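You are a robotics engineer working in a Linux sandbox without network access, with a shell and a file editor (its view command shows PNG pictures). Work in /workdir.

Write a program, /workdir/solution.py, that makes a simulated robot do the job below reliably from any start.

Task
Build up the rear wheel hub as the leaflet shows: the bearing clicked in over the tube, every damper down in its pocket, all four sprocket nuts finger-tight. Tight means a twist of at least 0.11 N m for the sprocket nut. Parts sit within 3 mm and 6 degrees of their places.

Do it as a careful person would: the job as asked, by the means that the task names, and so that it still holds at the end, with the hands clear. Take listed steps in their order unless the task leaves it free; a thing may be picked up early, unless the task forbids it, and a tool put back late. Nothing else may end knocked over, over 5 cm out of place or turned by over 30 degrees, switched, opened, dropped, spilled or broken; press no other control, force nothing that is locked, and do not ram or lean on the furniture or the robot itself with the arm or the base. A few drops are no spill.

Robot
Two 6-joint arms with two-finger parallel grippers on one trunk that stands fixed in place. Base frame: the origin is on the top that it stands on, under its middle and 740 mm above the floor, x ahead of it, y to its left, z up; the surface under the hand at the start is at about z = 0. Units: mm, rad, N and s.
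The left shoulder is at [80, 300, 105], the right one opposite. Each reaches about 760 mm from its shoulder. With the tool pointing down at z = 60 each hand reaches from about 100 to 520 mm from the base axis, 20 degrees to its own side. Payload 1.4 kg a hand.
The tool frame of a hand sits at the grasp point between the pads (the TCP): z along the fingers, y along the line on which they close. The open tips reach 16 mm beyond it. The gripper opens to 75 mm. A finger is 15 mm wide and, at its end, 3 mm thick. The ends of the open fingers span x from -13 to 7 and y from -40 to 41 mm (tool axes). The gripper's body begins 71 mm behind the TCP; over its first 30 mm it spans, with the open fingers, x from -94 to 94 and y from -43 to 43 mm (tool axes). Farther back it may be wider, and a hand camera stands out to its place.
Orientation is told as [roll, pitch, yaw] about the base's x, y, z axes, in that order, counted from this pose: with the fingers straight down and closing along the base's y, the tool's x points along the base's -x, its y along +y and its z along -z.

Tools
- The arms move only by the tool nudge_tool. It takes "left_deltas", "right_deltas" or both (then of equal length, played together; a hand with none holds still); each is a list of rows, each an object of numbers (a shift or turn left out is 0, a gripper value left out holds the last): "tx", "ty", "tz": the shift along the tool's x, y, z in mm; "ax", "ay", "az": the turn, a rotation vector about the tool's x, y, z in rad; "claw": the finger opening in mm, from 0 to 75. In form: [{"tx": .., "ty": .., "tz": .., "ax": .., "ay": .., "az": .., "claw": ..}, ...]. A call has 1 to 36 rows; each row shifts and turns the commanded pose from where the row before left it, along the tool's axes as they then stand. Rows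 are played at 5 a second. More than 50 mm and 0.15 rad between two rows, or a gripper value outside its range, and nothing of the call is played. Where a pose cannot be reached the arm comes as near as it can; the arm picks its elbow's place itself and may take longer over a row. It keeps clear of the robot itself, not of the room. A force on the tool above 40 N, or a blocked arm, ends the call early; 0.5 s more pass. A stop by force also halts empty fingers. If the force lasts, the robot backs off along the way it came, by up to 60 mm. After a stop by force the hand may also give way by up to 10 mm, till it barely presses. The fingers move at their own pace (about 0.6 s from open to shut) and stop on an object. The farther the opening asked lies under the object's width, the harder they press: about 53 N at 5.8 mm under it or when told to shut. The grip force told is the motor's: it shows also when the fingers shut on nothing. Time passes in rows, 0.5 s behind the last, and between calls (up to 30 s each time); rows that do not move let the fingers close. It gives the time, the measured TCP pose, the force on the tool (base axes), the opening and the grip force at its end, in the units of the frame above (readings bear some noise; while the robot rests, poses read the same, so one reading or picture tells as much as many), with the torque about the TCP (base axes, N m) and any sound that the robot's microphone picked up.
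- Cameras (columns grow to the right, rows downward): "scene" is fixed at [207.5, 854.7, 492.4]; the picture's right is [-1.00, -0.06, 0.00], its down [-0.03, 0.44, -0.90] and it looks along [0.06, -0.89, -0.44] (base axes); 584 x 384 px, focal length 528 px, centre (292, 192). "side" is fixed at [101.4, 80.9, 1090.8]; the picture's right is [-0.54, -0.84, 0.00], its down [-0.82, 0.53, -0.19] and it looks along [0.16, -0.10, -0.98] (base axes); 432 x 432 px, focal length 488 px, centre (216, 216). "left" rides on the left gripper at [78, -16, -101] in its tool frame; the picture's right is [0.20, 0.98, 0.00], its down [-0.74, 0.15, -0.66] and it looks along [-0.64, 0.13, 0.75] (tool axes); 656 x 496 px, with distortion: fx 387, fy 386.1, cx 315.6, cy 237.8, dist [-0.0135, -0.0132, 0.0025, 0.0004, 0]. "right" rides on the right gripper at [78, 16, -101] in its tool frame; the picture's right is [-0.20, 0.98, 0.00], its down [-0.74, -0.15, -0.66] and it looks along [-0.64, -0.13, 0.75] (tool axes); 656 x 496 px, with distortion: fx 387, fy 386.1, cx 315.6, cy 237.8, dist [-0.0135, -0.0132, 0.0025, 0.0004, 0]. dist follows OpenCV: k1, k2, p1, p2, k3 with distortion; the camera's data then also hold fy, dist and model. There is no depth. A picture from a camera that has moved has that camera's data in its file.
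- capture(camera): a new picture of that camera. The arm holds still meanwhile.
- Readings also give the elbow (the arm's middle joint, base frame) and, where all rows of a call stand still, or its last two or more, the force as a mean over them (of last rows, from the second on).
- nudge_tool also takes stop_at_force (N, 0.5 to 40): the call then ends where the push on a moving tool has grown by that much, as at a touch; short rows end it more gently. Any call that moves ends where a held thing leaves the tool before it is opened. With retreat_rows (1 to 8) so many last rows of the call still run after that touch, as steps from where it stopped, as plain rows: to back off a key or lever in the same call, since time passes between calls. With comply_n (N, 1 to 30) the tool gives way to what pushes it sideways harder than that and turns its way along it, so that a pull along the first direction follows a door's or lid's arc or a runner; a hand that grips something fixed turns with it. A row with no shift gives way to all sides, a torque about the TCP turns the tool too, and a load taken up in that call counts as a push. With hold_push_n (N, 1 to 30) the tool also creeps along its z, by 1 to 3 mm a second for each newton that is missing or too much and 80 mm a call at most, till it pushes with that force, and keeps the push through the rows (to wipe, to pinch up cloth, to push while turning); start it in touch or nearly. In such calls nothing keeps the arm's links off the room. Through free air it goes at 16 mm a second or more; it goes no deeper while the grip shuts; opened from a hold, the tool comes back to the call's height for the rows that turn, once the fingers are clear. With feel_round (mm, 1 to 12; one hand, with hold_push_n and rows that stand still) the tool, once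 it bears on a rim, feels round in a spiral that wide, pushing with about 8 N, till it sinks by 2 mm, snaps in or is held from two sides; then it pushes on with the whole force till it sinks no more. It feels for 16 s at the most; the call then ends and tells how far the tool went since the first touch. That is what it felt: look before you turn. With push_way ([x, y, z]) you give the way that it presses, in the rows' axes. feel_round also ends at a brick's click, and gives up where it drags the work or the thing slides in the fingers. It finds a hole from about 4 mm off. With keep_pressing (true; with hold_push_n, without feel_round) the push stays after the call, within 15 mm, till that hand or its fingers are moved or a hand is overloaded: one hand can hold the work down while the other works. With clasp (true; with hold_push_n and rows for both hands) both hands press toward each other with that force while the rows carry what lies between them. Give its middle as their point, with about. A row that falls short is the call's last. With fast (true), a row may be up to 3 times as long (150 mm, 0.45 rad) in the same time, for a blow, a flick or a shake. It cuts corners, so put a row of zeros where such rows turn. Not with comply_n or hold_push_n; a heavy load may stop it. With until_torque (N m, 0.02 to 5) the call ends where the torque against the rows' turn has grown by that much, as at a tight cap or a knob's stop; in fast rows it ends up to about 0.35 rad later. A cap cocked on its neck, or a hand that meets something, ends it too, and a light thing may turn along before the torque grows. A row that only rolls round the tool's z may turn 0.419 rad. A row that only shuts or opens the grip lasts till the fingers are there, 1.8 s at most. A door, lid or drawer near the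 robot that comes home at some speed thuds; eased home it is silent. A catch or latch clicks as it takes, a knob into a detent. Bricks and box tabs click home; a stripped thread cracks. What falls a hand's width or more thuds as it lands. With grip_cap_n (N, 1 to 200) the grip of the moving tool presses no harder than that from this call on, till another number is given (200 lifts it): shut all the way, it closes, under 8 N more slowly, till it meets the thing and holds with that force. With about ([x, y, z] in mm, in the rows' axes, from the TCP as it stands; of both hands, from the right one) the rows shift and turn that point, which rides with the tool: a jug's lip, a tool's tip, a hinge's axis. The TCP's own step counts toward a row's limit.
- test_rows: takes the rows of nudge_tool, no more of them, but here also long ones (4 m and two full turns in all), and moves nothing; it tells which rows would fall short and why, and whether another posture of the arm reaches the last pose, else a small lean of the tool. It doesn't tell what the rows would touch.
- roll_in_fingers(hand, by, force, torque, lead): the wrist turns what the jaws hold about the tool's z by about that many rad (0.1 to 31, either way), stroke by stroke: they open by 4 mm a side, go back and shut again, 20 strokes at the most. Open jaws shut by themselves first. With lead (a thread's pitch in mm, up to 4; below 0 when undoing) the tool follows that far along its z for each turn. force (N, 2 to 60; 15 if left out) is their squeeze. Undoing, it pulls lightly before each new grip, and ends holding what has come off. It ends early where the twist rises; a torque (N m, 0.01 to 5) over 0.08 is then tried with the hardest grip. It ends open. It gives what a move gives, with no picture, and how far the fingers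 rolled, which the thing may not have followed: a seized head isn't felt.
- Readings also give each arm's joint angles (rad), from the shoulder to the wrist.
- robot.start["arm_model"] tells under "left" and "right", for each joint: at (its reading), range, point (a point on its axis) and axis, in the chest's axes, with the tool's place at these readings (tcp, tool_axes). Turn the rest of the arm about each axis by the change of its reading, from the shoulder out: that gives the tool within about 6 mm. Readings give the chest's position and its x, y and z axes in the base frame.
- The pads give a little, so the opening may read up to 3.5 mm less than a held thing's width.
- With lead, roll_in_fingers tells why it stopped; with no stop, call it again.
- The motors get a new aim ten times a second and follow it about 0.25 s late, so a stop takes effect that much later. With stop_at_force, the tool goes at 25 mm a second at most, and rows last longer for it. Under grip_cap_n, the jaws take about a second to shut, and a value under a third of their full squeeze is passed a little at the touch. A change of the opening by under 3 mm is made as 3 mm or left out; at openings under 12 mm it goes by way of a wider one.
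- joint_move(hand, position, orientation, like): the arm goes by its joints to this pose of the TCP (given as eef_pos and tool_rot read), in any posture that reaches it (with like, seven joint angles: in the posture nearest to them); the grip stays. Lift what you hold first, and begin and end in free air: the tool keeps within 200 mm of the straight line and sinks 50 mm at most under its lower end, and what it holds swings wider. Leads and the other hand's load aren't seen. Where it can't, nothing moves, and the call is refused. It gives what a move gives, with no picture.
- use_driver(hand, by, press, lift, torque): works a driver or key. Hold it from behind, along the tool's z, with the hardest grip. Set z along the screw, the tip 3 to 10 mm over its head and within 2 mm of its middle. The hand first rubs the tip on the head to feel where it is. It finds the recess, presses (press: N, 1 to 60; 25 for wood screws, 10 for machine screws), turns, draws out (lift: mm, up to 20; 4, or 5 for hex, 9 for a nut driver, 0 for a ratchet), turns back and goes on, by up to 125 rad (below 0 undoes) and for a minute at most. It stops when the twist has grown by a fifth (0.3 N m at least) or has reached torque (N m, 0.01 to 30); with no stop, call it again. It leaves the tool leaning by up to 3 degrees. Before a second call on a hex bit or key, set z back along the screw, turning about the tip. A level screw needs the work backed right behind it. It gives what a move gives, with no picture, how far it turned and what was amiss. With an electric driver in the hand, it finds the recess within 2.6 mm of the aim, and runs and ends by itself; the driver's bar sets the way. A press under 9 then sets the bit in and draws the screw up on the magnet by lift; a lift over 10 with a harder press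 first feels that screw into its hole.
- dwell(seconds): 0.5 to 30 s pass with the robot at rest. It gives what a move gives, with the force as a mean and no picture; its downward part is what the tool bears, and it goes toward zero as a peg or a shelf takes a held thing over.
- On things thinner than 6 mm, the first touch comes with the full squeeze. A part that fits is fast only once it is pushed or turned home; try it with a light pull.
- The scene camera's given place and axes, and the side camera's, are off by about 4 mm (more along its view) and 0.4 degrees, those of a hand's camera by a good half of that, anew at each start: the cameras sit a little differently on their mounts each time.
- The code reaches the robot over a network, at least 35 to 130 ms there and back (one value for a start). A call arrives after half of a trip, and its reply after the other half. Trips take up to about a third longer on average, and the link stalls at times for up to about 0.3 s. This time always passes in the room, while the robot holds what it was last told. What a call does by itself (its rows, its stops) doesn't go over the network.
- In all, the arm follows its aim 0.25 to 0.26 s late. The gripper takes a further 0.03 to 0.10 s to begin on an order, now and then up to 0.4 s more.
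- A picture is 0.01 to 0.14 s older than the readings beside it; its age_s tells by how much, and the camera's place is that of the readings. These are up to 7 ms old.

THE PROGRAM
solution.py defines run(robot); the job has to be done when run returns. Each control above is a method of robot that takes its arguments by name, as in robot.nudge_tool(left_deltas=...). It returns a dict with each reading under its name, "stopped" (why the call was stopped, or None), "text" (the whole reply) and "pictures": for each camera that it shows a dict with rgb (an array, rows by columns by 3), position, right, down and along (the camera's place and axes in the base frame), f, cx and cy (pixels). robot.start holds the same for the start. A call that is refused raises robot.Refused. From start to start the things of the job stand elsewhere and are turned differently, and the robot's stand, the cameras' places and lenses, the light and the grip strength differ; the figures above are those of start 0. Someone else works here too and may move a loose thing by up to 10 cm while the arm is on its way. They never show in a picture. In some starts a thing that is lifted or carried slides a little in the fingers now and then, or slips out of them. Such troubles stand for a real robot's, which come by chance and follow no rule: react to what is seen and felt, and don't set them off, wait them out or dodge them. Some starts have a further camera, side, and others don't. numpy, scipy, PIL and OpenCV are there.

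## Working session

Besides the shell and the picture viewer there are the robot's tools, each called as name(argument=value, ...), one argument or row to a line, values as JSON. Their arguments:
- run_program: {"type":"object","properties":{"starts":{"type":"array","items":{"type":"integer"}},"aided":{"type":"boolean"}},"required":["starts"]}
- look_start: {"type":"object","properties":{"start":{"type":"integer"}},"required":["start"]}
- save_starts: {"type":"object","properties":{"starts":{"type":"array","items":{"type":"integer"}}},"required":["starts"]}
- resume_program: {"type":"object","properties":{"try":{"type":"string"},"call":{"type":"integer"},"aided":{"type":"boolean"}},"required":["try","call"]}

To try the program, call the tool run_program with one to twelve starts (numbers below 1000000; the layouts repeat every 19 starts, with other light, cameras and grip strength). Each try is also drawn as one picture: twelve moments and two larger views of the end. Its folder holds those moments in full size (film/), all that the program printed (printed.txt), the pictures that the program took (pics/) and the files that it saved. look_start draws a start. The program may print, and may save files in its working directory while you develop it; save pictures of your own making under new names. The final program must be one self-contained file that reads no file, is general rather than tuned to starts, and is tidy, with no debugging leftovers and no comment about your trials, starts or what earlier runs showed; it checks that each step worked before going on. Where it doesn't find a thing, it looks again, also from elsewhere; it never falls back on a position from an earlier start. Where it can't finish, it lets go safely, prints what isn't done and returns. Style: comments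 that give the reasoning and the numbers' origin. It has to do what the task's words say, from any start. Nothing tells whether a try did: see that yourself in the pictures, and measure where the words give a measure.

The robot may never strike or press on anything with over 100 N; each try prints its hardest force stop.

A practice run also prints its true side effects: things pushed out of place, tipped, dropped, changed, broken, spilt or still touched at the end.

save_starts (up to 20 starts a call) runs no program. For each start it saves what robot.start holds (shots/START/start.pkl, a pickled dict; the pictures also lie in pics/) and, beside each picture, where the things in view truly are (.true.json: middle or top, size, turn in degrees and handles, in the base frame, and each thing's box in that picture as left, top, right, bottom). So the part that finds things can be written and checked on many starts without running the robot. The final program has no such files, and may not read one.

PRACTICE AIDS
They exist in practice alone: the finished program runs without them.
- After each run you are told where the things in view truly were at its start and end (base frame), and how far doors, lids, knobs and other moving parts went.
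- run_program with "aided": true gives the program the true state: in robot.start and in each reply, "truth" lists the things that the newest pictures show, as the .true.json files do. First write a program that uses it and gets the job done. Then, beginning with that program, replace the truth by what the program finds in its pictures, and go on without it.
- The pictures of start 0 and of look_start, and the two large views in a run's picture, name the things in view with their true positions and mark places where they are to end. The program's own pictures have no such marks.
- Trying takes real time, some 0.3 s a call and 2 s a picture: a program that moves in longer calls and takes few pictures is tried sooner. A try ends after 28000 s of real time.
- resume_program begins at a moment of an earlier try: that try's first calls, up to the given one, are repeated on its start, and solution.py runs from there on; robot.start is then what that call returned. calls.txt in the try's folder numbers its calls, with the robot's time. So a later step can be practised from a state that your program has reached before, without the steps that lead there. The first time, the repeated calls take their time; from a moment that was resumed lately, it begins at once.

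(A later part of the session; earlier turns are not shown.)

```bash
cd /workdir && cat src/70_hands.py
```

```text
# ---------------------------------------------------------------- going about and looking

# Joint angles of the right arm from which its camera covers its half of the table; mirrored for the left.
SURVEY = np.array([[-0.1, -0.2, 1.76, 1.4, -0.42, 1.86], [0.12, -0.46, 1.98, 1.41, -0.45, 1.93],
                   [0.06, -0.33, 1.89, 1.41, 0.46, -1.03], [0.64, 0.39, 1.14, 1.12, 0.47, -1.77],
                   [0.71, 0.24, 1.29, 1.32, 0.45, -1.88], [0.0, -0.74, 1.97, 1.41, 0.17, -1.19],
                   [-0.35, -0.55, 2.02, 1.41, 0.46, -1.76]])
PARK = np.array([-0.35, -0.55, 1.9, 1.4, 0, 0])
LOOKOUT_RANGE = [-0.9, -0.8, 0.6, 0.8, -0.6, -1.95], [1.3, 0.9, 2.3, 1.47, 0.6, 1.95]
CELLS = np.array([[x, y, BOARD_TOP] for x in range(130, 551, 35) for y in range(-520, 521, 40)])  # the table within reach
FLEX = 0.3  # the joints give 2.2 N/mm and the links 7 N/mm: for each mm of lag that is read, the links bend by this


class Stuck(Exception):
    """The job can't be finished."""


def own(arm, q):
    return q * [-arm.side, 1, 1, 1, -arm.side, -arm.side]


def in_axes(pose, spread):
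    """The covariance in world axes of six deviations about and along a pose's own axes."""
    axes = np.kron(np.eye(2), pose[:3, :3])
    return axes @ np.diag(np.square(spread)) @ axes.T


def closeness(eyes, points):
    """From 0 to 1. A nut is plain to see from within 260 mm and 40 degrees of straight above."""
    distance = np.linalg.norm(points - eyes, axis=-1)
    return np.minimum(1, 260 / distance) ** 3 * np.minimum(1, (eyes - points)[..., 2] / distance / 0.75) ** 2


def sharpness(view, points):
    """How well a view shows each point and 20 mm around it, from 0 to 1."""
    return view.shows(points[:, None] + ring_points(20, 0, 6)).mean(1) ** 2 * closeness(place(view.pose), points)


class Eyes:
    """Knows what is where, and keeps that up to date."""

    def __init__(self, robot):
        self.room, self.arms = Room(), [Arm(robot, "right"), Arm(robot, "left")]
        self.samples = {}  # a view of each arm with its fingers open
        self.lost = []  # things that weren't where they were expected
        self.ghosts = []  # parts that seemed to be there from afar, and weren't from near

    # ---- going about

    def travel(self, arm, goal, opening=None):
        for other in self.arms:
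            if other is not arm:
                self.park(other)
        self.go(arm, goal, opening)

    def go(self, arm, goal, opening=None):
        arm.bias = np.zeros(3)
        for corners in islice(self.room.routes(arm, goal, max(arm.opening, opening or 0)), 8):
            path = np.vstack([arm.goal, arm.filled(corners), goal])
            arm.trim = np.zeros(6)
            if arm.can_play(path):
                arm.play(path, None if opening is None else {max(0, len(path) - 4): opening})
                return arm.find_command()
        arm.barred.append(goal)
        raise Trouble("the %s hand has no clear way" % arm.name)

    def park(self, arm):
        if np.abs(arm.goal - own(arm, PARK)).max() > 0.05:
            self.go(arm, own(arm, PARK))

    # ---- finding things

    def survey(self, wanted):
        """Calibrates both arms, and finds everything. Until then the hands stay over 150 mm up."""
        room, views = self.room, []
        for arm in self.arms:
            arm.play(arm.filled([own(arm, PARK)]), {0: OPEN})
        for swing in (0.0, 0.12, -0.12):
            for arm in self.arms:
                for q in own(arm, SURVEY + [swing, 0, 0, 0, 0, 0]):
                    arm.play(arm.filled([q]))
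                    views.append(arm.look())
                arm.play(arm.filled([own(arm, PARK)]))
                arm.fingers, self.samples[arm] = find_fingers(arm, [view.picture for view in views[-len(SURVEY):]]), views[-1]
            landmarks = calibrate(Calibration(self.arms), views)
            if len(landmarks) == 4:
                break
        else:
            raise Stuck("the board, the hub, the carrier and the sprocket aren't all to be seen")
        room.furnish(landmarks)
        room.things += find_leaflet([view.behind(room.besides(room.board, room.mat)) for view in views], room.board)
        wanted = [kind for kind in wanted if kind in RESTS]
        room.things += find_parts(views, views, room.board, room.mat, room.besides(), wanted)
        note([(thing.kind.name, thing.middle.round(), int(tilt_of(thing.pose) / DEG)) for thing in room.things])
        self.seek(list((Counter(wanted) - Counter(thing.kind for thing in room.things)).elements()), views=views)

    def look_out(self, points, need, screens):
        """Takes a free hand to where its camera shows the most of the points that need a look."""
        options = []
        for arm in (arm for arm in self.arms if not arm.held):
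            q = own(arm, self.room.chance.uniform(*LOOKOUT_RANGE, (5000, 6)))
            tools = arm.tool_at(q)
            # 105 mm clears what else lies about the table.
            q = q[(tools[:, 2, 3] > 105) & (tools[:, 2, 3] < 240) & (tools[:, 2, 2] < -0.65) & (tools[:, 0, 3] > 120) & (arm.spare(q) > 0.03)]
            cameras = arm.camera_at(q)
            x, y, z = np.moveaxis(apply(inverse(cameras), points), -1, 0)
            merit = ((np.abs(x) < 0.65 * z) & (np.abs(y + 0.2 * z) < 0.3 * z)) * closeness(place(cameras)[:, None], points) @ need
            q = q[np.argsort(-merit)[:60]]
            for joints in q[self.room.clearance(arm, q, OPEN) > 25][:20]:
                options.append((sharpness(self.samples[arm].taken_from(joints).behind(screens), points) @ need, arm, joints))
        for _, arm, joints in sorted(options, key=lambda option: -option[0])[:6]:
            try:
                self.travel(arm, joints, OPEN)
                return arm.look()
            except Trouble:
                if arm.reply["stopped"]:
                    raise
        raise Trouble("there is no place to look from")

    def look_at(self, point):
        """A view of a point on the assembly, from where a hand is if that will do."""
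        for arm in self.arms:
            view = self.samples[arm].taken_from(arm.joints).behind([])
            if arm.opening > 70 and view.framed(view.pixels(point[None]))[0] and np.linalg.norm(place(view.pose) - point) < 250:
                return arm.look()
        return self.look_out(point[None], np.ones(1), self.room.besides(*self.room.assembly))

    def seek(self, wanted, near=None, views=()):
        """Looks from ever new places until a thing of each wanted kind is found, first around a point."""
        room, wanted, views = self.room, list(wanted), list(views)
        need = np.ones(len(CELLS)) if near is None else 0.02 + np.exp(-(np.linalg.norm((CELLS - near)[:, :2], axis=1) / 110) ** 2)
        base_lost = room.base.kind in wanted
        for view in views if wanted else []:
            need *= 1 - 0.8 * sharpness(view.behind(room.besides()), CELLS)
        for look in range(22):
            if wanted and near is not None and near[2] > 45 and not base_lost:
                self.seek_on_top(wanted, near, look)
            if not wanted:
                break
            known = room.besides(*(room.assembly if base_lost else []))
            view = self.look_out(CELLS, need, known).behind(known)
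            views.append(view)
            need *= 1 - 0.85 * sharpness(view, CELLS)
            levels = [room.base.level] if base_lost else [BOARD_TOP, FEET[SPROCKET], 0.0]
            found = [big_thing_in(view, kind, levels) for kind in wanted if kind not in RESTS]
            # One miss from near may be the near view's fault; two at one place aren't, unless the part is nowhere else.
            ghosts = [ghost for ghost in self.ghosts if sum(np.linalg.norm(ghost.middle - other.middle) < 12 for other in self.ghosts) > 1]
            ghosts = ghosts if look < 8 else []
            small = [kind for kind in wanted if kind in RESTS]
            found += find_parts([view], views[-6:], room.board, room.mat, known + ghosts, small, True) if small else []
            note("  seek", [kind.name for kind in wanted], view.arm.name, place(view.pose).round(), [(one.kind.name, one.middle.round(), int(tilt_of(one.pose) / DEG)) for one in found if one])
            note("view", view, *[one for one in found if one])
            for thing in filter(None, found):
                wanted.remove(thing.kind)
                if thing.kind is room.base.kind:
                    room.move_assembly(aligned(thing.kind, thing.pose, room.base.pose))
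                else:
                    room.things.append(thing)

    def seek_on_top(self, wanted, near, look):
        """Looks on the big things for a part that fell from near: at once on one that lay below, and later on each in turn."""
        room = self.room
        stands = sorted([room.base] + room.loose(CARRIER, SPROCKET), key=lambda thing: np.linalg.norm((thing.middle - near)[:2]))
        below = np.linalg.norm((stands[0].middle - near)[:2]) < 100
        if look % 2 == 0 and (below or look > 2):
            stand = stands[0 if look < 6 else look // 2 % len(stands)]
            top = apply(stand.pose, ring_points(55, DECKS[stand.kind], 8))
            part = fallen_on(self.look_out(top, np.ones(len(top)), []), wanted[0], stand, room.things)
            if part:
                room.things.append(part)
                wanted.pop(0)

    def lose(self, thing, why):
        """Marks a thing to be sought, and gives the step up for now."""
        self.lost.append(thing)
        if thing is not self.room.base:
            self.room.things.remove(thing)
        raise Trouble("the %s %s" % (thing.kind.name, why))

    # ---- seeing from near

    def heed_board(self, view, point):
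        """Shifts the arm's model to suit the board's edge near a point. A finger may have a millimetre to spare there."""
        board = self.room.board
        edges = BOARD_RIM[::3][np.linalg.norm(apply(board.pose, BOARD_RIM[::3, :3]) - point, axis=1) < 90]
        if abs(beyond_board(board, point)) < 40 and len(edges):
            shape = Shape([edges])
            start = slid(shape, board.pose, view.behind(self.room.besides()), 14, 1.5)[1]
            fit = Fit(shape, start, [view], [1e-4, 1e-4, 1e-4, 3, 3, 0.05], (5, 3, 2), board.pose)
            if fit.share > 0.5 and fit.count > 12:
                view.arm.bias = view.arm.bias + place(board.pose) - place(fit.pose)
            note("  board", round(fit.share, 2), round(fit.count), view.arm.bias)

    def see_part(self, part, view):
        """Brings a loose part's pose up to date."""
        kind, shape, board = part.kind, part.kind.shape, self.room.board
        self.heed_board(view, part.middle)
        if view.behind(self.room.besides(part)).shows(apply(part.pose, kind.points)).mean() < 0.3:
            return  # it is hidden from here, so the fingers will have to tell
        if kind in RESTS:
            seen = polished([part], [view], board)
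            if not seen or seen.contrast < 0.66:
                # Some sides of a part show few edges, so what was seen from other sides isn't given up lightly.
                other = polished(sightings_at(view, part.middle, [kind], board, True)[:2], [view], board)
                note("   other", seen and (round(seen.score), round(seen.contrast, 2)), other and (round(other.score), round(other.contrast, 2), int(tilt_of(other.pose) / DEG)))
                seen = other if not seen or other and other.score > 1.3 * max(seen.score, 0) + 10 else seen
            note("  see", kind.name, seen and (round(seen.score), round(seen.contrast, 2), seen.flat, difference(seen.pose, part.pose) * [57, 57, 57, 1, 1, 1], "z", seen.pose[2, 3]))
            note("view", view, seen or part)
            if not seen or seen.contrast < (0.46 if looks_like(kind, seen.pose, view) else 0.72):
                self.ghosts.append(part)
                self.lose(part, "isn't where it was")
            part.pose, part.flat = seen.pose, seen.flat
        else:
            expected, give = (levelled(part.pose, part.level), 0.003) if part.flat else (part.pose, 0.05)
            fit = Fit(shape, slid(shape, part.pose, view, 14, 1.5)[1], [view], [give, give, 0.05, 5, 5, 1.5], (4, 3, 2, 2), expected)
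            note("  see", kind.name, fit.share, fit.count, difference(fit.pose, part.pose) * [57, 57, 57, 1, 1, 1])
            note("view", view, Thing(kind, fit.pose))
            if fit.share < 0.55:
                self.lose(part, "isn't where it was")
            part.pose = fit.pose

    def see_held(self, plan, view, doubt=0.6):
        """Brings the pose of the part in the fingers up to date. It may have tipped about the pads, or slid.

        doubt: 1 just after the grasp, and less later, or the picture's bias in distance would add up.
        """
        arm, part, shape = plan.arm, plan.part, plan.part.kind.shape
        view.behind(self.room.assembly)

        def fitted(tips, reach, spread):
            poses = [view.tool @ about(plan.grip.pad, turn(Y, tip * DEG)) @ arm.hold for tip in tips]
            starts = [slid(shape, pose, view, reach, reach / 16 + 0.5, level=False)[1] for pose in poses]
            return likeliest(shape, starts, view, in_axes(view.tool, spread), poses)

        fit = fitted([0], 8, [0.02, 0.05, 0.05, 2 * doubt, 0.55, 0.7 * doubt])
        if fit.contrast < 0.62 or fit.share < 0.5:
            wide = fitted([0, -5, 5, -10, 10, -17, 17, -26, 26], 24, [0.05, 0.08, 0.1, 3, 1, 2.5])
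            note("  wide", round(fit.share, 2), round(fit.score), round(fit.contrast, 2), "->", round(wide.share, 2), round(wide.score), round(wide.contrast, 2))
            # Over a seat a false fit can borrow the seat's edges, but it finds no larger share of the part's.
            if wide.score > 1.2 * fit.score + 10 and wide.share > fit.share + 0.08 and wide.contrast > min(0.6, fit.contrast + 0.15):
                fit = wide
        note("  held", part.kind.name, round(fit.share, 2), round(fit.score), round(fit.contrast, 2), difference(inverse(view.tool) @ fit.pose, arm.hold) * [57, 57, 57, 1, 1, 1], arm.opening)
        note("view", view, Thing(part.kind, fit.pose))
        if fit.contrast < (0.35 if shape.dark else 0.42):
            raise Trouble("the %s doesn't show in the fingers" % part.kind.name)
        part.pose, arm.hold = fit.pose, rigid(inverse(view.tool) @ fit.pose)

    def fit_base(self, view, flex=0.0):
        """Where the base shows. flex: how far the arm is bent up by a touch, which its readings don't tell."""
        room, base = self.room, self.room.base
        view.behind(room.besides(*room.assembly[:room.assembly.index(base) + 1]))
        expected = shift(z=-flex) @ levelled(base.pose, base.level)
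        give, shape, last = 0.003 + 0.008 * abs(flex), base.kind.shape, shift(z=-flex) @ base.pose
        # A carrier in the fingers hides nearly all of the hub; what little shows can't tell that it has gone.
        plain = len(view.edges_of(shape, last)) > 24
        # Where it isn't as last seen, the hand may have shoved it, turned it or tipped it.
        for reach, yaws, tip in [(8, [0], 0), (24, range(-12, 13, 3), 0.02)] if plain else [(2, [0], 0)]:
            starts = [slid(shape, last @ turn(Z, yaw * DEG), view, reach, reach / 16 + 0.5) for yaw in yaws]
            spread = [give + tip, give + tip, 0.03 + 3 * tip, 3, 3, 0.7 + abs(flex) + 50 * tip]
            fit = Fit(shape, max(starts, key=lambda start: start[0])[1], [view], spread, (4, 3, 2, 2), expected)
            note("  base", base.kind.name, round(fit.share, 2), round(fit.count), difference(fit.pose, levelled(base.pose, base.level)) * [57, 57, 57, 1, 1, 1])
            note("view", view, Thing(base.kind, fit.pose))
            if fit.share > 0.5 and fit.count > 4:
                return fit.pose
        if plain:
            self.lose(base, "isn't where it was")
        return last

    def see_base(self, view):
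        self.room.move_assembly(self.fit_base(view))

    def see_seated(self, plan):
        """Finds a part in its seat: how far above home it stands, and its tilt. Both are None if it doesn't show."""
        part, seat, shape = plan.part, plan.seat, plan.part.kind.shape
        view = self.look_at(apply(self.room.base.pose @ plan.end, part.kind.middle * [1, 1, 0]))
        self.see_base(view)
        view.behind(self.room.besides(part))
        home = self.room.base.pose @ shift(z=-seat.depth) @ plan.end
        fit = likeliest(shape, list(shift(z=np.arange(0, seat.depth + 1, 2.5)) @ home), view, [0.02, 0.02, 0.03, 0.6, 0.6, 2])
        if fit.contrast < 0.6 or fit.share < 0.55:
            middle = apply(home, part.kind.middle)
            cocked = [slid(shape, shift(z=high) @ about(middle, turn(axis, tilt * DEG)) @ home, view, 8, 1.5)[1]
                      for high in (0.3 * seat.depth, 0.7 * seat.depth) for tilt in (8, 18) for axis in ring_points(1, 0, 8)]
            free = likeliest(shape, cocked, view, [0.1, 0.1, 0.05, 2, 2, 3])
            note("  cocked?", round(fit.share, 2), round(fit.score), round(fit.contrast, 2), "->", round(free.share, 2), round(free.score), round(free.contrast, 2))
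            fit = free if free.score > 1.3 * fit.score + 15 else fit
        high, tilt = (apply(fit.pose, part.kind.middle) - apply(home, part.kind.middle))[2], tilt_of(inverse(home) @ fit.pose)
        note("  seated", part.kind.name, round(fit.share, 2), round(fit.score), round(fit.contrast, 2), "high", float(high), "tilt", float(tilt / DEG), difference(fit.pose, home)[3:5])
        note("view", view, Thing(part.kind, fit.pose))
        if fit.contrast < 0.5:
            return None, None
        part.pose = fit.pose
        return high, tilt

    def nut_depth(self, plan, guess):
        """How far a nut has gone down its stud, or None. On the stud's axis the picture tells it to 0.2 mm."""
        view = plan.arm.look()
        self.see_base(view)
        mouth = self.room.base.pose @ plan.end
        poses = [mouth @ shift(z=-guess - more) @ turn(Z, yaw * DEG) for more in (-2, -0.7, 0.7, 2) for yaw in (0, 20, 40)]
        fit = likeliest(NUT.shape, poses, view.behind([]), [0.01, 0.01, 0.2, 0.2, 0.2, 1.5])
        depth = place(mouth)[2] - place(fit.pose)[2]
        note("  nut depth", float(depth), "guess", float(guess), round(fit.share, 2), round(fit.contrast, 2), plan.arm.opening, plan.arm.twist)
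        note("view", view, Thing(NUT, fit.pose))
        return depth if fit.contrast > 0.56 else None
```

```bash
cd /workdir && cat src/65_plans.py; cat t56.py
```

```text
# ---------------------------------------------------------------- how to hold a part, and where it goes

class Grip:
    """A way to hold a part, in the part's frame.

    The fingers close on point, along the y axis turned by yaw, and their tips reach overlap beyond it.
    The tool leans by lean about that closing line. slack is how much wider than width they come down.
    endwise: the fingers close along the z axis instead, on the ends of a part that lies on its side.
    """

    def __init__(self, point, yaw, overlap, lean, width, slack=12.0, cost=0.0, endwise=0):
        self.lean, self.width, self.opening = lean * DEG, width, min(width + slack, OPEN)
        facing = turn(Z, yaw * DEG) @ turn(X, endwise * 90 * DEG)
        self.closing = facing[:3, 1]
        self.cost = cost + (lean / 16) ** 2
        # The pad's middle moves toward -x as the fin widens.
        self.pad = np.array([0.5 - 0.3 * overlap, 0, TIP - overlap])
        self.tool = shift(*point) @ facing @ TOOL_DOWN @ turn(Y, self.lean) @ shift(*-self.pad)

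    def as_held(self, hold):
        """The grip as it has turned out."""
        grip = copy.copy(self)
        grip.tool = inverse(hold)
        return grip


def leans(most, step=8):
    return range(-most, most + 1, step)


def damper_grips(height, overlap, leans):
    """Across one block from its inner face to its rim, or along it from the slot to its end."""
    across = [Grip((37.9, 12.8 * side, height), 103 * side + half, overlap, lean, 31.7)
              for side in (1, -1) for half in (0, 180) for lean in leans]
    along = [Grip((41.5, 21.5 * side, height), half, overlap, lean, 31.0, 7.0, 1.5)
             for side in (1, -1) for half in (0, 180) for lean in leans]
    return across + along


# Grips that leave a part's lower end free to enter its seat.
FINE_GRIPS = {
    TUBE: [Grip((0, 0, 38), 0, 5, lean, 19.0) for lean in leans(24)],
    BEARING: [Grip((0, 0, 10), 0, 2.5, lean, 36.6) for lean in leans(16)],
    DAMPER: damper_grips(15, 4, leans(24)),
    CARRIER: [Grip((0, 0, 30), 0, 4, lean, 50.0) for lean in leans(16, 4)],
    # Through two neighbouring lightening holes, whose nearest edges are 44.6 mm apart; less deep where it lies flat.
    SPROCKET: [Grip((24.05, 24.05, 3), 45 + half, overlap, lean, 48.0, 15.0, cost)
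               for overlap, cost in ((2.5, 0), (1.3, 6)) for half in (0, 180) for lean in leans(8, 4)],
    # Leaning back brings the wrist over the nut, so that it can turn farther at a long reach.
    NUT: [Grip((0, 0, 8.5), 0, 4, lean, 12.8) for lean in range(-20, 1, 4)],
    COLLAR: [Grip((0, 0, 20), 0, 4, lean, 21.7) for lean in leans(24)],
}
# Grips from any side, to shift a part or to stand it up.
ANY_LEAN = range(-180, 180, 6)
ROUGH_GRIPS = {
    TUBE: [Grip((0, 0, 28), 0, 3.5, lean, 19.0) for lean in ANY_LEAN],
    BEARING: [Grip((0, 0, 6), 0, 2.5, lean, 36.6) for lean in ANY_LEAN],
    DAMPER: damper_grips(11, 4, ANY_LEAN),
    # The pads may meet a nut's flats (12.8) or its flange (17). Close by the board's edge it is taken by its very top.
    NUT: [Grip((0, 0, 3.5 if abs(lean) > 125 else height), yaw, 2, lean, 15.5, slack, cost) for yaw in (0, 15, 30, 45)
          for height, slack, cost in ((7.5, 10, 0), (11, 5, 10)) for lean in ANY_LEAN],
    COLLAR: [Grip((0, 0, 14), 0, 3.5, lean, 21.7) for lean in ANY_LEAN],
}
# These only fetch a lying part out of a corner; they can't stand it up.
END_GRIPS = {kind: [Grip(kind.middle, 0, overlap, lean, kind.height, 7, 0, way) for way in (1, -1) for lean in leans(30, 6)]
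             for kind, overlap in ((NUT, -0.5), (COLLAR, 1.0), (TUBE, 1.0), (BEARING, 0.0))}
# From how many degrees of tilt a part that is let go rights itself: about half the angle at which it would tip.
RIGHTS_ITSELF = {TUBE: 10, COLLAR: 20, BEARING: 40, DAMPER: 30, NUT: 40}
HOVER = 42.0  # how far back along the tool a part is looked at before it is taken
OVER_MOUTH = 8.0  # how far above its seat's mouth a part has to go straight


def all_round(count):
    return turn(Z, np.arange(count) * 2 * np.pi / count)


def symmetries(kind):
    turns = all_round(kind.folds or 24)
    return np.vstack([turns, turns @ shift(z=kind.height) @ ON_HEAD]) if kind in (TUBE, BEARING, COLLAR) else turns


def fingertips_on(point, opening, halves=(0,)):
    return [Grip(point, half, 0, lean, opening, 0) for half in halves for lean in leans(12, 4)]


class Seat:
    """Where a kind of part goes, in the frame of the base that takes it.

    mouths:  its poses as it is about to enter; any free one will do. depth: how far it then goes down.
    stages:  how far the fingers are told to bring it, and how far it must then be seen to be in; step by step.
    twist:   by how many degrees it may be turned to find its way.
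    presses: ways to set the fingertips on its top.
    """

    def __init__(self, mouths, depth, stages, twist=0, presses=()):
        self.mouths, self.depth, self.stages, self.twist, self.presses = mouths, depth, stages, twist * DEG, presses
        self.entry, self.enough = stages[-1]


SEATS = {
    TUBE: Seat(shift(z=SEAT_FLOOR) @ all_round(24), 44.3, [(9, 6), (20, 14)], 18, fingertips_on((0, 0, 44), 12)),
    BEARING: Seat(shift(z=BOSS_TOP) @ all_round(24), 9.7, [(8, 3)], 18, fingertips_on((0, 0, 12), 24)),
    DAMPER: Seat(shift(z=HUB_HEIGHT) @ all_round(4), 22, [(8.5, 6)], 2, fingertips_on((39, 0, 20), 26, (0, 180))),
    CARRIER: Seat(shift(z=POCKET_FLOOR + 20) @ all_round(4), 14, [(6, 2.6), (15, 11)], 3, fingertips_on((0, 0, CARRIER_BOSS), 38)),
    SPROCKET: Seat(shift(z=STUD_TOP) @ all_round(4), STUD_TOP - CARRIER_DISC, [(6, 2.6), (17, 13)], 1.5, fingertips_on((0, 0, 6), 60)),
    NUT: Seat(shift(*STUDS.T) @ shift(z=STUD_TOP), STUD_TOP - SPROCKET_TOP, [(8.5, 2.4)]),
    COLLAR: Seat(shift(z=CARRIER_BOSS + 0.2) @ all_round(24), 12.2, [(8, 5), (12.5, 8.5)], 18, fingertips_on((0, 0, 24), 13)),
}
TURN_STEPS = np.arange(120) * 3 * DEG


def turning_room(arm, grip, pose, heights):
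    """For each of TURN_STEPS, the joints' room with a nut that is turned clockwise by it from a pose."""
    tools = shift(z=np.array(heights)[:, None]) @ pose @ turn(Z, -TURN_STEPS) @ grip.tool
    return arm.spare(arm.joints_for(tools)).min(0)


class Plan:
    """An arm takes a part with a grip, and brings it to end: a mouth in the base's frame, or a pose on the table."""

    def __init__(self, cost, part, arm, grip, symmetry, end, seats):
        self.cost, self.part, self.arm, self.grip, self.symmetry, self.end, self.seats = cost, part, arm, grip, symmetry, end, seats
        self.seat, self.origin = SEATS[part.kind], part.pose @ symmetry

    def ending(self, cost, end, seats):
        plan = copy.copy(self)
        plan.cost, plan.end, plan.seats = cost, end, seats
        return plan


def cheapest(plans):
    return min((plan for plan in plans if np.isfinite(plan.cost)), key=lambda plan: plan.cost, default=None)


class Planner:
    def __init__(self, room, arms):
        self.room, self.arms = room, arms
        self.failures = Counter()  # by arm and grip, so that another is tried
        self.daring = 0.0  # mm by which the gaps are taken to be wider, where a part can't be reached otherwise

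    def ease(self, arm, stages, opening, part, daring=0.0):
        """A cost for passing through tool poses (stages, options): infinite if out of reach or too near a thing."""
        costs = np.full(stages.shape[1], np.inf)
        # Steeper than 70 degrees the gripper's body would meet the table anyway.
        able = np.flatnonzero(stages[0, :, 2, 2] < -0.34)
        if len(able):
            q = arm.joints_for(stages[:, able])
            room = arm.leeway(q).min(0)
            able, q, room = able[room > 0.04], q[:, room > 0.04], room[room > 0.04]
        if len(able):
            gaps = self.room.clearance(arm, q, opening, [part]) + self.daring + daring
            cost = 0.1 / room + 2 / np.maximum(gaps[0], 0.1) + 8 / np.maximum(gaps[-1], 0.1) + 0.05 * q[0, :, 5] ** 2
            costs[able] = np.where(gaps.min(0) > 0.8, cost, np.inf)
        return costs

    def taking(self, arm, grip, poses, part, daring=0.0):
        tools = poses @ grip.tool
        costs = self.ease(arm, tools @ shift(z=[[0], [-12], [-HOVER]]), grip.opening, part, daring)
        # The camera should have a clear sight of the part from where the hand hovers.
        able = np.isfinite(costs)
        if able.any():
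            eyes, middles = place(tools[able] @ shift(z=-HOVER) @ inverse(arm.fingers)), apply(poses[able], part.kind.middle[None])[:, 0]
            sight = middles + np.linspace(0.1, 0.6, 6)[:, None, None] * (eyes - middles)
            costs[able] += np.clip(6 - self.room.gaps(sight, [part], -FAR).min(0), 0, 7)
        # Fingers that close on a slope shove the part before they hold it.
        return costs + 3 * tools[:, 2, 1] ** 2 + 2 * tools[:, 2, 0] ** 2 + 1.5 * self.failures[arm, grip]

    def seating(self, arm, grip, part, mouths=None):
        """The easiest free mouth for a part that is held so: (cost, its pose in the base's frame)."""
        seat, base, strokes = SEATS[part.kind], self.room.base.pose, 0.0
        filled = [thing.middle[:2] for thing in self.room.assembly if thing.kind is part.kind and thing is not part]
        mouths = np.array([mouth for mouth in mouths or seat.mouths if all(
            np.linalg.norm(apply(base @ mouth, part.kind.middle)[:2] - other) > 20 for other in filled)])
        if part.kind is NUT:
            # A nut starts where the longest clockwise stroke does.
            able = np.array([turning_room(arm, grip, base @ mouth, (-seat.depth, OVER_MOUTH)) > 0.05 for mouth in mouths])
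            steps = np.arange(len(TURN_STEPS))
            runs = np.cumprod(able[:, (steps[:, None] + steps) % len(steps)], axis=2).sum(2)
            mouths = mouths @ turn(Z, -TURN_STEPS[runs.argmax(1)] - 9 * DEG)
            spans = runs.max(1) * TURN_STEPS[1]
            strokes = np.where(spans > 90 * DEG, 16 / np.maximum(spans, 1) - 4, np.inf)
        deepest = seat.depth if part.kind is NUT else seat.enough
        tools = shift(z=[[-deepest], [OVER_MOUTH]]) @ base @ mouths @ grip.tool
        costs = self.ease(arm, tools, grip.width + 5, part) + grip.cost + strokes
        return costs.min(), mouths[costs.argmin()]

    def direct(self, part):
        """The best plan that brings a part to its seat in one go, or None."""
        plans, turns = [], symmetries(part.kind)
        for arm in self.arms:
            for grip in FINE_GRIPS[part.kind]:
                cost, mouth = self.seating(arm, grip, part)
                if np.isfinite(cost):
                    costs = self.taking(arm, grip, part.pose @ turns, part) + cost
                    plans.append(Plan(costs.min(), part, arm, grip, turns[costs.argmin()], mouth, True))
        return cheapest(plans)

    def relayed(self, part):
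        """The best plan that puts a part down elsewhere, more upright or within reach of the other arm, or None."""
        turns = symmetries(part.kind)
        for grips in (FINE_GRIPS[part.kind] + ROUGH_GRIPS.get(part.kind, []), END_GRIPS.get(part.kind, [])):
            takes = []
            for arm in self.arms:
                own = []
                for grip in grips:
                    costs = self.taking(arm, grip, part.pose @ turns, part)
                    own.append(Plan(costs.min() + 0.15 * grip.cost, part, arm, grip, turns[costs.argmin()], None, False))
                takes += [plan for plan in sorted(own, key=lambda plan: plan.cost)[:4] if np.isfinite(plan.cost)]
            plan = self.putting(part, takes)
            if plan:
                return plan
        return None

    def free_spots(self, part):
        """Level places between the arms with room for a hand around the part, the roomiest first."""
        spots, board = np.array([[x, y, 0.0] for x in range(150, 461, 20) for y in range(-260, 341, 20)]), self.room.board
        radius = np.linalg.norm(part.kind.points[:, :2] - part.kind.middle[:2], axis=1).max()
        outside = beyond_board(board, spots)
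        spots[:, 2] = np.where(outside < 0, BOARD_TOP, 0)
        free = np.minimum(self.room.gaps(spots + [0, 0, 8], [part, board], -100), np.abs(outside) + 18) - radius
        merit = np.minimum(free, 45) - 0.08 * np.max([np.linalg.norm(spots - arm_base(side), axis=1) for side in (1, -1)], 0)
        chosen = []
        for spot in spots[[k for k in np.argsort(-merit) if free[k] > (26 if part.kind in RESTS else 8)]]:
            if all(np.linalg.norm(spot - other) > 50 for other in chosen):
                chosen.append(spot)
        return chosen[:8]

    def putting(self, part, takes):
        """The best of these ways to take a part, with the place to put it down from which it gets on best."""
        kind, yaws, options = part.kind, all_round(24), []
        seatings = [(self.seating(arm, grip, part)[0], arm, grip) for arm in self.arms for grip in FINE_GRIPS[kind]]
        seatings = [one for one in sorted(seatings, key=lambda one: one[0])[:8] if np.isfinite(one[0])]
        # A part that can't be brought upright at once is laid on its side, and stood up in a second go.
        tilts = [*range(0, RIGHTS_ITSELF.get(kind, 0) + 1, 10), *([90, 100] if kind in RESTS else [])]
        for spot in self.free_spots(part) if takes else []:
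            upright = np.array([set_on(kind, yaw, *spot) for yaw in yaws])
            onward = np.min([self.taking(arm, grip, upright, part) + cost for cost, arm, grip in seatings] + [np.full(24, 30.0)], 0)
            if kind.folds != 1:
                onward[:] = np.sort(onward)[4]
            for take in takes:
                ways = [(tilt, turn(take.grip.closing, -np.sign(take.grip.lean) * tilt * DEG)) for tilt in tilts]
                # The last resort is to shift it as it lies.
                for tilt, attitude in (ways if take.grip.closing[2] ** 2 < 0.5 else []) + [(130, turn(rotvec(take.origin)))]:
                    ends = yaws @ set_on(kind, attitude, 0, 0, 0)
                    ends[:, :3, 3] += spot
                    costs = self.ease(take.arm, shift(z=[[0.5], [25]]) @ ends @ take.grip.tool, take.grip.opening, part) + onward
                    if np.isfinite(costs.min()):
                        options.append((costs + take.cost + tilt / 5, ends, take))
                        break
        if not options:
            return None
        costs, ends, take = min(options, key=lambda option: option[0].min())
        extra = self.raising(part, ends) if tilt_of(ends[0]) > 60 * DEG else 0
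        return take.ending(costs.min(), ends[(costs + extra).argmin()], False)

    def raising(self, part, poses):
        """For each of these poses on its side, the cost of taking a part so aslant that it can be stood up."""
        turned = (poses[:, None] @ symmetries(part.kind)).reshape(-1, 4, 4)
        grips = [grip for grip in ROUGH_GRIPS[part.kind] if 50 * DEG < abs(grip.lean) < 62 * DEG]
        costs = np.array([self.taking(arm, grip, turned, part) for arm in self.arms for grip in grips])
        return np.minimum(costs.min(0).reshape(len(poses), -1).min(1), 30)

    def regripping(self, plan):
        """The easiest way to get hold again of a nut that is on its stud, or None."""
        plans = []
        for arm in self.arms:
            for grip in FINE_GRIPS[NUT]:
                cost, mouth = self.seating(arm, grip, plan.part, [plan.end])
                plans.append(Plan(cost + self.failures[arm, grip], plan.part, arm, grip, np.eye(4), mouth, True))
        return cheapest(plans)

    def pressing(self, plan):
        """The easiest way to set the fingertips on a part that is home. Its end is that pose of the part."""
        part, plans = plan.part, []
        homes = shift(z=-plan.seat.depth) @ plan.end @ all_round(part.kind.folds or 24)
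        for arm in self.arms:
            for grip in plan.seat.presses:
                costs = self.ease(arm, shift(z=[[4], [22]]) @ self.room.base.pose @ homes @ grip.tool, grip.opening, part)
                # A leaning fingertip touches with a corner, off the part's middle.
                cost = costs.min() + 8 * grip.cost + (arm is not plan.arm) + self.failures[arm, grip]
                plans.append(Plan(cost, part, arm, grip, np.eye(4), homes[costs.argmin()], True))
        return cheapest(plans)
from ds import *
quiet(); cv2.setNumThreads(1)
D=pickle.load(open('v/pulls.pkl','rb'))
def mk(v,screens):
    p,pose,tool,op=v; w=View(p,pose); w.tool=tool
    w.hide_behind([(finger_solids(op),tool)]+screens); return w
for r in D:
    v0=mk(r['views'][0],[]); base=r['base']
    st=slid(WHEEL.shape,base,v0,16,1.0)[1]
    fits=[Fit(WHEEL.shape,slid(WHEEL.shape,st@turn(Z,y*DEG),v0,6,1.0)[1],[v0],[.03,.03,.05,3,3,3],(4,3,2,2),levelled(st,r['level'])) for y in (-4,0,4)]
    b=max(fits,key=lambda f:f.count).pose
    ends=SEATS[NUT].mouths; tip=apply(v0.tool,[0,0,14.]); end=ends[np.argmin(np.linalg.norm(place(b@ends)-tip,axis=1))]
    nut=(NUT.screen,b@end@shift(z=-4)); before=inverse(v0.tool)@b
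    v=mk(r['views'][1],[(NUT.screen,r['views'][1][2]@before@end@shift(z=-4))])
    carried_=v.tool@before; mouth=place(carried_@end); axis=unit(np.cross(mouth-place(carried_),Z))
    free=slid(WHEEL.shape,b,v,24,2.0)[1]
    o=likeliest(WHEEL.shape,[carried_,free],v,[.02,.02,.03,3,3,3])
    g=[about(mouth,turn(axis,t*DEG))@carried_ for t in (0,1.5,3,4.5)]+[free]
    n=likeliest(WHEEL.shape,g,v,[.02,.02,.03,3,3,3])
    def m(f):
        d=place(f.pose@end)-mouth; ray=unit(mouth-place(v.pose)); across=np.linalg.norm(np.cross(d,ray))
        return '%.1f x%.1f s%d tilt %.1f'%(np.linalg.norm(d),across,f.score,rotvec(f.pose@inverse(carried_))@axis/DEG)
    print(r['name'][-3:],r['n'],r['old'],'| old',m(o),'| new',m(n),'| sin %.2f'%np.linalg.norm(np.cross(unit(mouth-place(v.pose)),Z)),flush=True)
```

```bash
cd /workdir && cat src/55_parts.py; cat ed.py
```

```text
# ---------------------------------------------------------------- finding the small parts

# How each kind can rest on a flat top: (turn from upright, yaws that look different in degrees).
ALL_ROUND, HALF_ROUND = range(0, 360, 15), range(0, 180, 15)
ON_SIDE, ON_HEAD = turn(Y, 90 * DEG), turn(X, np.pi)
NUT_ON_SIDE = turn(Y, 100 * DEG)  # on its flange and its upper edge, rolled any way
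RESTS = {
    TUBE: [(np.eye(4), [0]), (ON_SIDE, HALF_ROUND)],
    COLLAR: [(np.eye(4), [0]), (ON_SIDE, HALF_ROUND)],
    BEARING: [(np.eye(4), [0]), (ON_SIDE, HALF_ROUND)],
    NUT: [(np.eye(4), [0, 15, 30, 45]), (ON_HEAD, [0, 30])]
    + [(NUT_ON_SIDE @ turn(Z, roll * DEG), ALL_ROUND) for roll in (0, 20, 40)],
    DAMPER: [(np.eye(4), ALL_ROUND), (ON_HEAD, ALL_ROUND), (ON_SIDE, ALL_ROUND), (inverse(ON_SIDE), ALL_ROUND)],
}
FARTHEST = 555.0  # a hand that points down reaches 520 mm; beyond lie the leaflet's drawings and chipped paint
LEAST_EDGE = {TUBE: 10, COLLAR: 12, BEARING: 20, NUT: 5, DAMPER: 18}  # mm; about a third of what a clear view gives


def set_on(kind, attitude, x, y, level):
    """The pose of a thing turned so, with its middle over (x, y) and its lowest point on the level."""
    middle = apply(attitude, kind.middle)
    return shift(x - middle[0], y - middle[1], level - apply(attitude, kind.points)[:, 2].min()) @ attitude


def over_board(board, point):
    """How far the point lies inside the board's nearest edge, and the way out over that edge."""
    local = apply(inverse(board.pose), point)[:2]
    axis = np.argmin(BOARD_HALF - np.abs(local))
    return (BOARD_HALF - np.abs(local))[axis], board.pose[:3, axis] * np.sign(local[axis])


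def on_levels(kind, pose, view, board):
    """Where on its line of sight a thing that lies flat can rest: on the board, or on the table beside it."""
    ray, lowest = apply(pose, kind.middle) - place(view.pose), apply(pose, kind.points)[:, 2].min()
    above, beside = (shift(*ray * (level - lowest) / ray[2]) @ pose for level in (BOARD_TOP, 0.0))
    # Where the board's edge runs is known to 3 mm, and the guess may be turned a little.
    borne, clear = beyond_board(board, apply(above, kind.middle)) < 3, beyond_board(board, apply(beside, kind.points)).min() > -6
    return [there for there, can in ((above, borne), (beside, clear)) if can]


def guesses_at(kind, view, pixel, board, rare):
    """The poses that a thing may have whose middle shows at this pixel: (pose, whether it rests flat)."""
    inside, outward = over_board(board, view.on_level(pixel, 15)[0])
    rests = RESTS[kind][:1] if kind in (BEARING, DAMPER) and not rare else RESTS[kind]
    guesses = [(turn(Z, yaw * DEG) @ rest, BOARD_TOP * (inside > 0), True) for rest, yaws in rests for yaw in yaws]
    if kind in (BEARING, DAMPER) and -32 < inside < 6:
        leans = [turn(np.cross(Z, outward), lean * DEG) for lean in (18, 34, 50)]
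        guesses += [(lean @ turn(Z, yaw * DEG), 0.0, False) for lean in leans for yaw in RESTS[kind][0][1]]
    for attitude, level, flat in guesses:
        height = apply(set_on(kind, attitude, 0, 0, level), kind.middle)[2]
        yield set_on(kind, attitude, *view.on_level(pixel, height)[0, :2], level), flat


def evidence(shape, pose, view):
    """How much edge a pose explains: pixels of it that show, less pixels that are missing. Also the mean contrast."""
    edges = carried(pose, view.edges_of(shape, pose))
    edges = edges[~view.on_seams(edges)]
    if len(edges) < 8:
        return 0.0, 0.0
    pixels, normals, polar = view.trace(edges)
    slope = view.contrast(pixels[:, None] + normals[:, None] * np.array([-2.0, 0.0, 2.0])[:, None], normals, polar)
    # A soft slope, as of a shadow or a stain, is no edge.
    sharp = np.maximum(slope[:, 1] - 0.8 * np.minimum(slope[:, 0], slope[:, 2]), 0)
    shown = sharp / (sharp + 1.2 * view.faint)
    apart = np.linalg.norm(pixels[:, None] - pixels, axis=2)
    lengths = 8 / np.maximum(1 - apart / 8, 0).sum(1)
    score = float(lengths @ (shown - edges[:, 9]))
    return score, score / lengths.sum() + PLAIN


def tones_of(kind, pose, view):
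    """The colours on a thing, and those around it."""
    eye = apply(inverse(pose), place(view.pose))
    across = unit(np.cross(kind.middle - eye, [0.3, 0.2, 1]))
    steps = np.linspace(-1, 1, 15) * (kind.radius + 9)
    grid = kind.middle + steps[:, None, None] * across + steps[:, None] * unit(np.cross(across, kind.middle - eye))
    grid = grid.reshape(-1, 3)
    colours = view.sample(view.tone, view.pixels(apply(pose, grid))[None])[0]
    shown = view.shows(apply(pose, grid))
    on, near = (covers(kind.bulk, eye, grid, grown, True) for grown in (-1.0, 4.0))
    return colours[on & shown], colours[~near & shown]


def looks_like(kind, pose, view):
    on, around = tones_of(kind, pose, view)
    if len(on) < 4 or len(around) < 10:
        return False
    brightness = on.mean(1) / np.percentile(around.mean(1), 60)
    # The bearing's seal takes a quarter to a half of its picture. Black is up to 0.88 as bright as the ground, steel from 0.7.
    orange = ((on[:, 0] > 1.15 * on[:, 1]) & (on[:, 1] > 1.09 * on[:, 2])).mean() > 0.14
    toned = np.percentile(brightness, 75) < 0.93 if kind.shape.dark else np.percentile(brightness, 90) > 0.65
    return toned and orange == (kind is BEARING)


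def likeliest(shape, guesses, view, spread, expected=None):
    """The fit that explains the most edge, of those that start from these poses. It also gets that score and contrast."""
    fits = [Fit(shape, guess, [view], spread, (4, 3, 2, 2), prior) for guess, prior in zip(guesses, expected or guesses)]
    for fit in fits:
        fit.score, fit.contrast = evidence(shape, fit.pose, view)
    return max(fits, key=lambda fit: fit.score)


def propped(kind, pose, board):
    """A part that leans has its foot on the table and its underside on the board's edge, which is known to 1.5 mm.

    Returns the function that tells a pose's misfits in that, or None if the part is nowhere near such a pose.
    """
    rim = apply(board.pose, BOARD_RIM[:, :3])
    rim = rim[np.argsort(np.linalg.norm(rim - apply(pose, kind.middle), axis=1))[:60]]

    def misfits(pose):
        local = apply(inverse(pose), rim)
        return np.array([apply(pose, kind.points)[:, 2].min() / 0.7, min(solid.distance(local).min() for solid in kind.bulk) / 1.5])

    return misfits if np.abs(misfits(pose)).max() < 25 else None


class Sighting(Thing):
    """A guess, fitted to some views and weighed. The first view is the one in which it was spotted."""

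    def __init__(self, kind, pose, flat, views, board):
        spread, ties = ([0.01, 0.01, 0.2, 10, 10, 0.7], None) if flat else ([0.2, 0.2, 0.2, 10, 10, 8], propped(kind, pose, board))
        roll = np.r_[0.3 * (kind is NUT) * pose[:3, 2], 0, 0, 0]
        spread = np.diag(np.square(spread)) + np.outer(roll, roll)
        super().__init__(kind, Fit(kind.shape, pose, views, spread, (4, 3, 2, 2), ties=ties).pose, flat)
        self.witnesses = len(views)
        # The calibration leaves the views up to a millimetre at odds.
        poses = [Fit(kind.shape, self.pose, [view], [0.005] * 3 + [0.5] * 3, (2,)).pose if views[1:] else self.pose for view in views]
        scores, contrasts = zip(*(evidence(kind.shape, pose, view) for pose, view in zip(poses, views)))
        self.score, self.contrast = np.mean(scores), np.mean([contrast for contrast in contrasts if contrast] or [0])
        # The score counts pixels; as millimetres of edge it can be held against the part's size.
        scale = np.mean([view.scale(self.middle) for view in views])
        self.sure = self.contrast > 0.55 and self.score > LEAST_EDGE[kind] * scale and looks_like(kind, self.pose, views[0])


def clear_views(views, point, radius):
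    """The views that show all around a point, the nearest and steepest first."""
    ring = np.vstack([point + ring_points(radius, 0, 8), point])
    clear = [view for view in views if view.shows(ring).all()]
    return sorted(clear, key=lambda view: np.linalg.norm(place(view.pose) - point) ** 2 / (view.pose[2, 3] - point[2]))


def polished(guesses, views, board):
    """The best sighting from these and from small turns of them, which get a fit out of a false hold; or None."""
    sightings = []
    for part in guesses:
        kind, coarse, outward = part.kind, [view.coarse(part) for view in views], over_board(board, part.middle)[1]
        yaws = [yaw * Z for yaw in (-8, 8) if kind is DAMPER or abs(part.pose[2, 2]) < 0.5]
        rolls = [roll * part.pose[:3, 2] for roll in (-20, 20) if kind is NUT]
        leans = [lean * np.cross(Z, outward) for lean in (-16, -8, 8, 16) if not part.flat]
        for turning in [0 * Z] + yaws + rolls + leans:
            pose = about(part.middle, turn(turning * DEG)) @ part.pose
            pose = slid(kind.shape, pose, coarse[0], max(5, round(5 * coarse[0].scale(part.middle))))[1]
            for there in on_levels(kind, pose, views[0], board) if part.flat else [pose]:
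                sightings.append(Sighting(kind, Sighting(kind, there, part.flat, coarse, board).pose, part.flat, views, board))
    return max(sightings, key=lambda one: one.score, default=None)


def sightings_at(view, point, kinds, board, rare):
    """The likeliest few of all that may lie near the line of sight to a point."""
    sightings = []
    for kind in kinds:
        coarse = view.coarse(Thing(kind, shift(*point - kind.middle)))
        reach = {DAMPER: 22, TUBE: 18, BEARING: 12}.get(kind, 8) * coarse.scale(point)
        slides = []
        for pose, flat in guesses_at(kind, coarse, coarse.pixels(point), board, rare):
            pose = slid(kind.shape, pose, coarse, reach, max(1.5, reach / 12))[1]
            for there in on_levels(kind, pose, coarse, board) if flat else [pose]:
                there = slid(kind.shape, there, coarse, 2, 1)[1]
                slides.append((evidence(kind.shape, there, coarse)[0], there, flat))
        slides.sort(key=lambda slide: -slide[0])
        sightings += [Sighting(kind, pose, flat, [coarse], board) for _, pose, flat in slides[:6]]
    return sorted((one for one in sightings if looks_like(one.kind, one.pose, view)), key=lambda one: -one.score)[:5]


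def overlap(thing, other):
    points = [np.vstack([apply(one.pose, one.kind.points), one.middle]) for one in (thing, other)]
    return any(solid.distance(apply(inverse(one.pose), inner)).min() < -2.0
               for one, inner in zip((other, thing), points) for solid in one.kind.bulk)


def part_at(view, point, kinds, board, others, known, rare):
    """The likeliest part near the line of sight to a point, or None. Other views have their say where they show the place."""

    def guesses_in(view, point):
        return [one for one in sightings_at(view, point, kinds, board, rare)
                if not any(overlap(one, thing) for thing in known if thing.kind not in (BOARD, MAT))]

    guesses = guesses_in(view, point)
    if not guesses or guesses[0].contrast < 0.45:
        return None
    views = [view] + clear_views([other for other in others if other is not view], guesses[0].middle, 14)[:2]
    sightings = [Sighting(one.kind, one.pose, one.flat, views, board) for one in guesses]
    for again in views[:0:-1]:
        best = max(sightings, key=lambda one: one.score)
        if not 0.45 < best.contrast < 0.7:
            break
        sightings += [Sighting(one.kind, one.pose, one.flat, views, board) for one in guesses_in(again, best.middle)]
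    best = max(sightings, key=lambda one: one.score)
    if 0.48 < best.contrast < 0.7:
        best = max(best, polished([best], views, board) or best, key=lambda one: one.score)
    note("   at", point, len(views), len(sightings), best.kind.name, int(tilt_of(best.pose) / DEG), best.middle.round(), int(best.score), round(best.contrast, 2), best.sure)
    return best if best.sure else None


def odd_spots(view, board, mat):
    """Where the picture stands out from the board, the mat or the table: (how much, point, how much darker)."""
    colours, shown = from_above(view, BOARD_TOP)
    points, logs = map_points(BOARD_TOP), np.log(np.maximum(colours, 0.1))
    parts = np.stack([logs.mean(2), 3 * (logs[..., 0] - logs[..., 1]), 3 * (logs[..., 1] - logs[..., 2])], -1).astype(np.float32)
    off_board = beyond_board(board, points)
    off_mat = np.abs(apply(inverse(mat.pose), points)[..., :2]).max(-1) - MAT_HALF
    odd = np.zeros_like(parts)
    for ground in ((off_board < -1.5) & (off_mat > 3), off_mat < -3, (off_board > 1.5) & (off_board < 170)):
        weight = ground & shown
        if weight.sum() > 200:
            usual = np.median(parts[weight], axis=0)
            plain = (weight & (np.linalg.norm(parts - usual, axis=2) < 0.3)).astype(np.float32)[..., None]
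            smooth = cv2.blur(parts * plain, (31, 31)) + 0.02 * usual
            odd[weight] = (parts - smooth / (cv2.blur(plain, (31, 31))[..., None] + 0.02))[weight]
    size = cv2.GaussianBlur(np.linalg.norm(odd, axis=2), (0, 0), 2.0)
    darkness = cv2.GaussianBlur(-odd[..., 0], (0, 0), 2.0)
    # No part fills two fifths of a square of 100 mm; cloth and the table's edge do.
    crowded = cv2.blur((size > 0.2).astype(np.float32), (51, 51)) > 0.4 * cv2.blur(shown.astype(np.float32), (51, 51))
    return [(size[cell], points[cell], darkness[cell]) for cell in map(tuple, peaks_of(size, 9, 0.2)) if not crowded[cell]]


def find_parts(fresh, views, board, mat, known, missing, rare=False):
    """Tries the odd spots of the fresh views, the plainest first, until a part for each of the missing kinds is found.

    A faint sighting may be a shadow or a corner of something else, so it counts only after all the clear ones.
    """
    missing, found, faint, spots, tried = list(missing), [], [], [], []

    def accept(part):
        if part.kind in missing and not any(overlap(part, other) for other in found):
            found.append(part)
            missing.remove(part.kind)

    for view in fresh:
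        for size, point, darkness in odd_spots(view.behind(known), board, mat):
            if point[0] > FARTHEST:
                continue
            room = view.shows(point + ring_points(28, 0, 8)).mean()
            spots.append((min(size, 0.6) * room ** 2 / np.linalg.norm(place(view.pose) - point), view, point, darkness))
    for _, view, point, darkness in sorted(spots, key=lambda spot: -spot[0]):
        kinds = [kind for kind in RESTS if kind in missing and (darkness > 0.2 or not kind.shape.dark)]
        if not kinds or sum(np.linalg.norm(point - other) < 18 for other in tried) > 1:
            continue
        foot = view.on_level(view.pixels(point), BOARD_TOP if beyond_board(board, point) < 0 else 4.0)
        if view.behind(known + found + [part for part in faint if part.witnesses > 2]).shows(foot, 3.0)[0]:
            tried.append(point)
            part = part_at(view, point, kinds, board, [other.behind(known + found) for other in views], known + found, rare)
            if part and part.contrast > 0.66 and part.score * part.witnesses > 36:
                accept(part)
            elif part:
                faint.append(part)
    for part in sorted(faint, key=lambda part: -(part.contrast - 0.5) * np.sqrt(part.witnesses * part.score)):
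        accept(part)
    return found


# ---------------------------------------------------------------- parts that have dropped on a big thing

DECKS = {HUB: 62.0, CARRIER: 28.0, SPROCKET: 6.0, WHEEL: 28.0}  # about how high on each a dropped part comes to rest


def attitudes_of(kind):
    """How a part may rest on a big thing: (turn from upright, whether it is aslant)."""
    rests = RESTS.get(kind, [(np.eye(4), np.arange(0, 90, 9))])
    slants = {NUT: [], COLLAR: [], TUBE: [], BEARING: [20, 40], DAMPER: [18]}.get(kind, [7, 14, 22])
    yield from ((turn(Z, yaw * DEG) @ rest, False) for rest, yaws in rests for yaw in yaws)
    for slant in slants:
        for axis in ring_points(1, 0, min(slant // 2 + 3, 6 if kind in RESTS else 12)):
            yield from ((turn(axis, slant * DEG) @ turn(Z, yaw * DEG), True) for yaw in rests[0][1])


def fallen_on(view, kind, stand, known):
    """A part that has dropped on the stand, or None. The ground is too busy there for odd spots, so all places are tried."""
    steps, half = np.arange(-60, 61, 30 if kind.radius < 25 else 40), view.coarse(Thing(kind, stand.pose))
    coarse, eye, poses = half.coarse(Thing(kind, stand.pose)), place(view.pose), []
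    twins = np.reshape([thing.middle - eye for thing in known if thing.kind is kind], (-1, 3))
    for x, y, z in apply(stand.pose, [[x, y, DECKS[stand.kind]] for x in steps for y in steps if np.hypot(x, y) < 75]):
        slides = []
        for attitude, aslant in attitudes_of(kind):
            pose = set_on(kind, attitude, x, y, z)
            # Aslant, its low side hangs over an edge.
            pose = shift(z=aslant * (z + 0.3 * kind.height - apply(pose, kind.middle)[2])) @ pose
            merit, pose = slid(kind.shape, pose, coarse, 0.6 * (steps[1] - steps[0]) * coarse.scale(place(pose)))
            if (np.linalg.norm(np.cross(twins, unit(apply(pose, kind.middle) - eye)), axis=1) > 12).all():
                slides.append(((merit - 0.25) * len(coarse.edges_of(kind.shape, pose)), pose))
        poses += [pose for _, pose in sorted(slides, key=lambda slide: -slide[0])[:4]]
    for rough in (coarse, half):
        poses = [Fit(kind.shape, pose, [rough], [0.1, 0.1, 0.2, 10, 10, 6], (4, 3, 2, 2)).pose for pose in poses]
    best = likeliest(kind.shape, poses, view, [0.1, 0.1, 0.2, 10, 10, 3])
    part = Thing(kind, best.pose, False)
    note("   fallen", kind.name, part.middle.round(), int(tilt_of(best.pose) / DEG), round(best.score / view.scale(part.middle)), round(best.contrast, 2), round(best.share, 2))
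    note("view", view, part)
    # False fits among teeth, holes and ribs reach 0.6 in both measures; true ones 0.8.
    sure = best.contrast > 0.67 and best.share > 0.62 and best.score > LEAST_EDGE.get(kind, 50) * view.scale(part.middle)
    return part if sure else None
def sub(f,a,b,n=1):
    f='/workdir/src/'+[x for x in __import__('os').listdir('/workdir/src') if x.startswith(f)][0]
    s=open(f).read(); assert s.count(a)>=1,(f,a); assert n==0 or s.count(a)==n,(f,a,s.count(a)); open(f,'w').write(s.replace(a,b))
def between(f,a,b,new):
    f='/workdir/src/'+[x for x in __import__('os').listdir('/workdir/src') if x.startswith(f)][0]
    s=open(f).read(); assert s.count(a)==1,(f,a,s.count(a)); i=s.index(a); j=s.index(b,i) if b else len(s); open(f,'w').write(s[:i]+new+s[j:])
```

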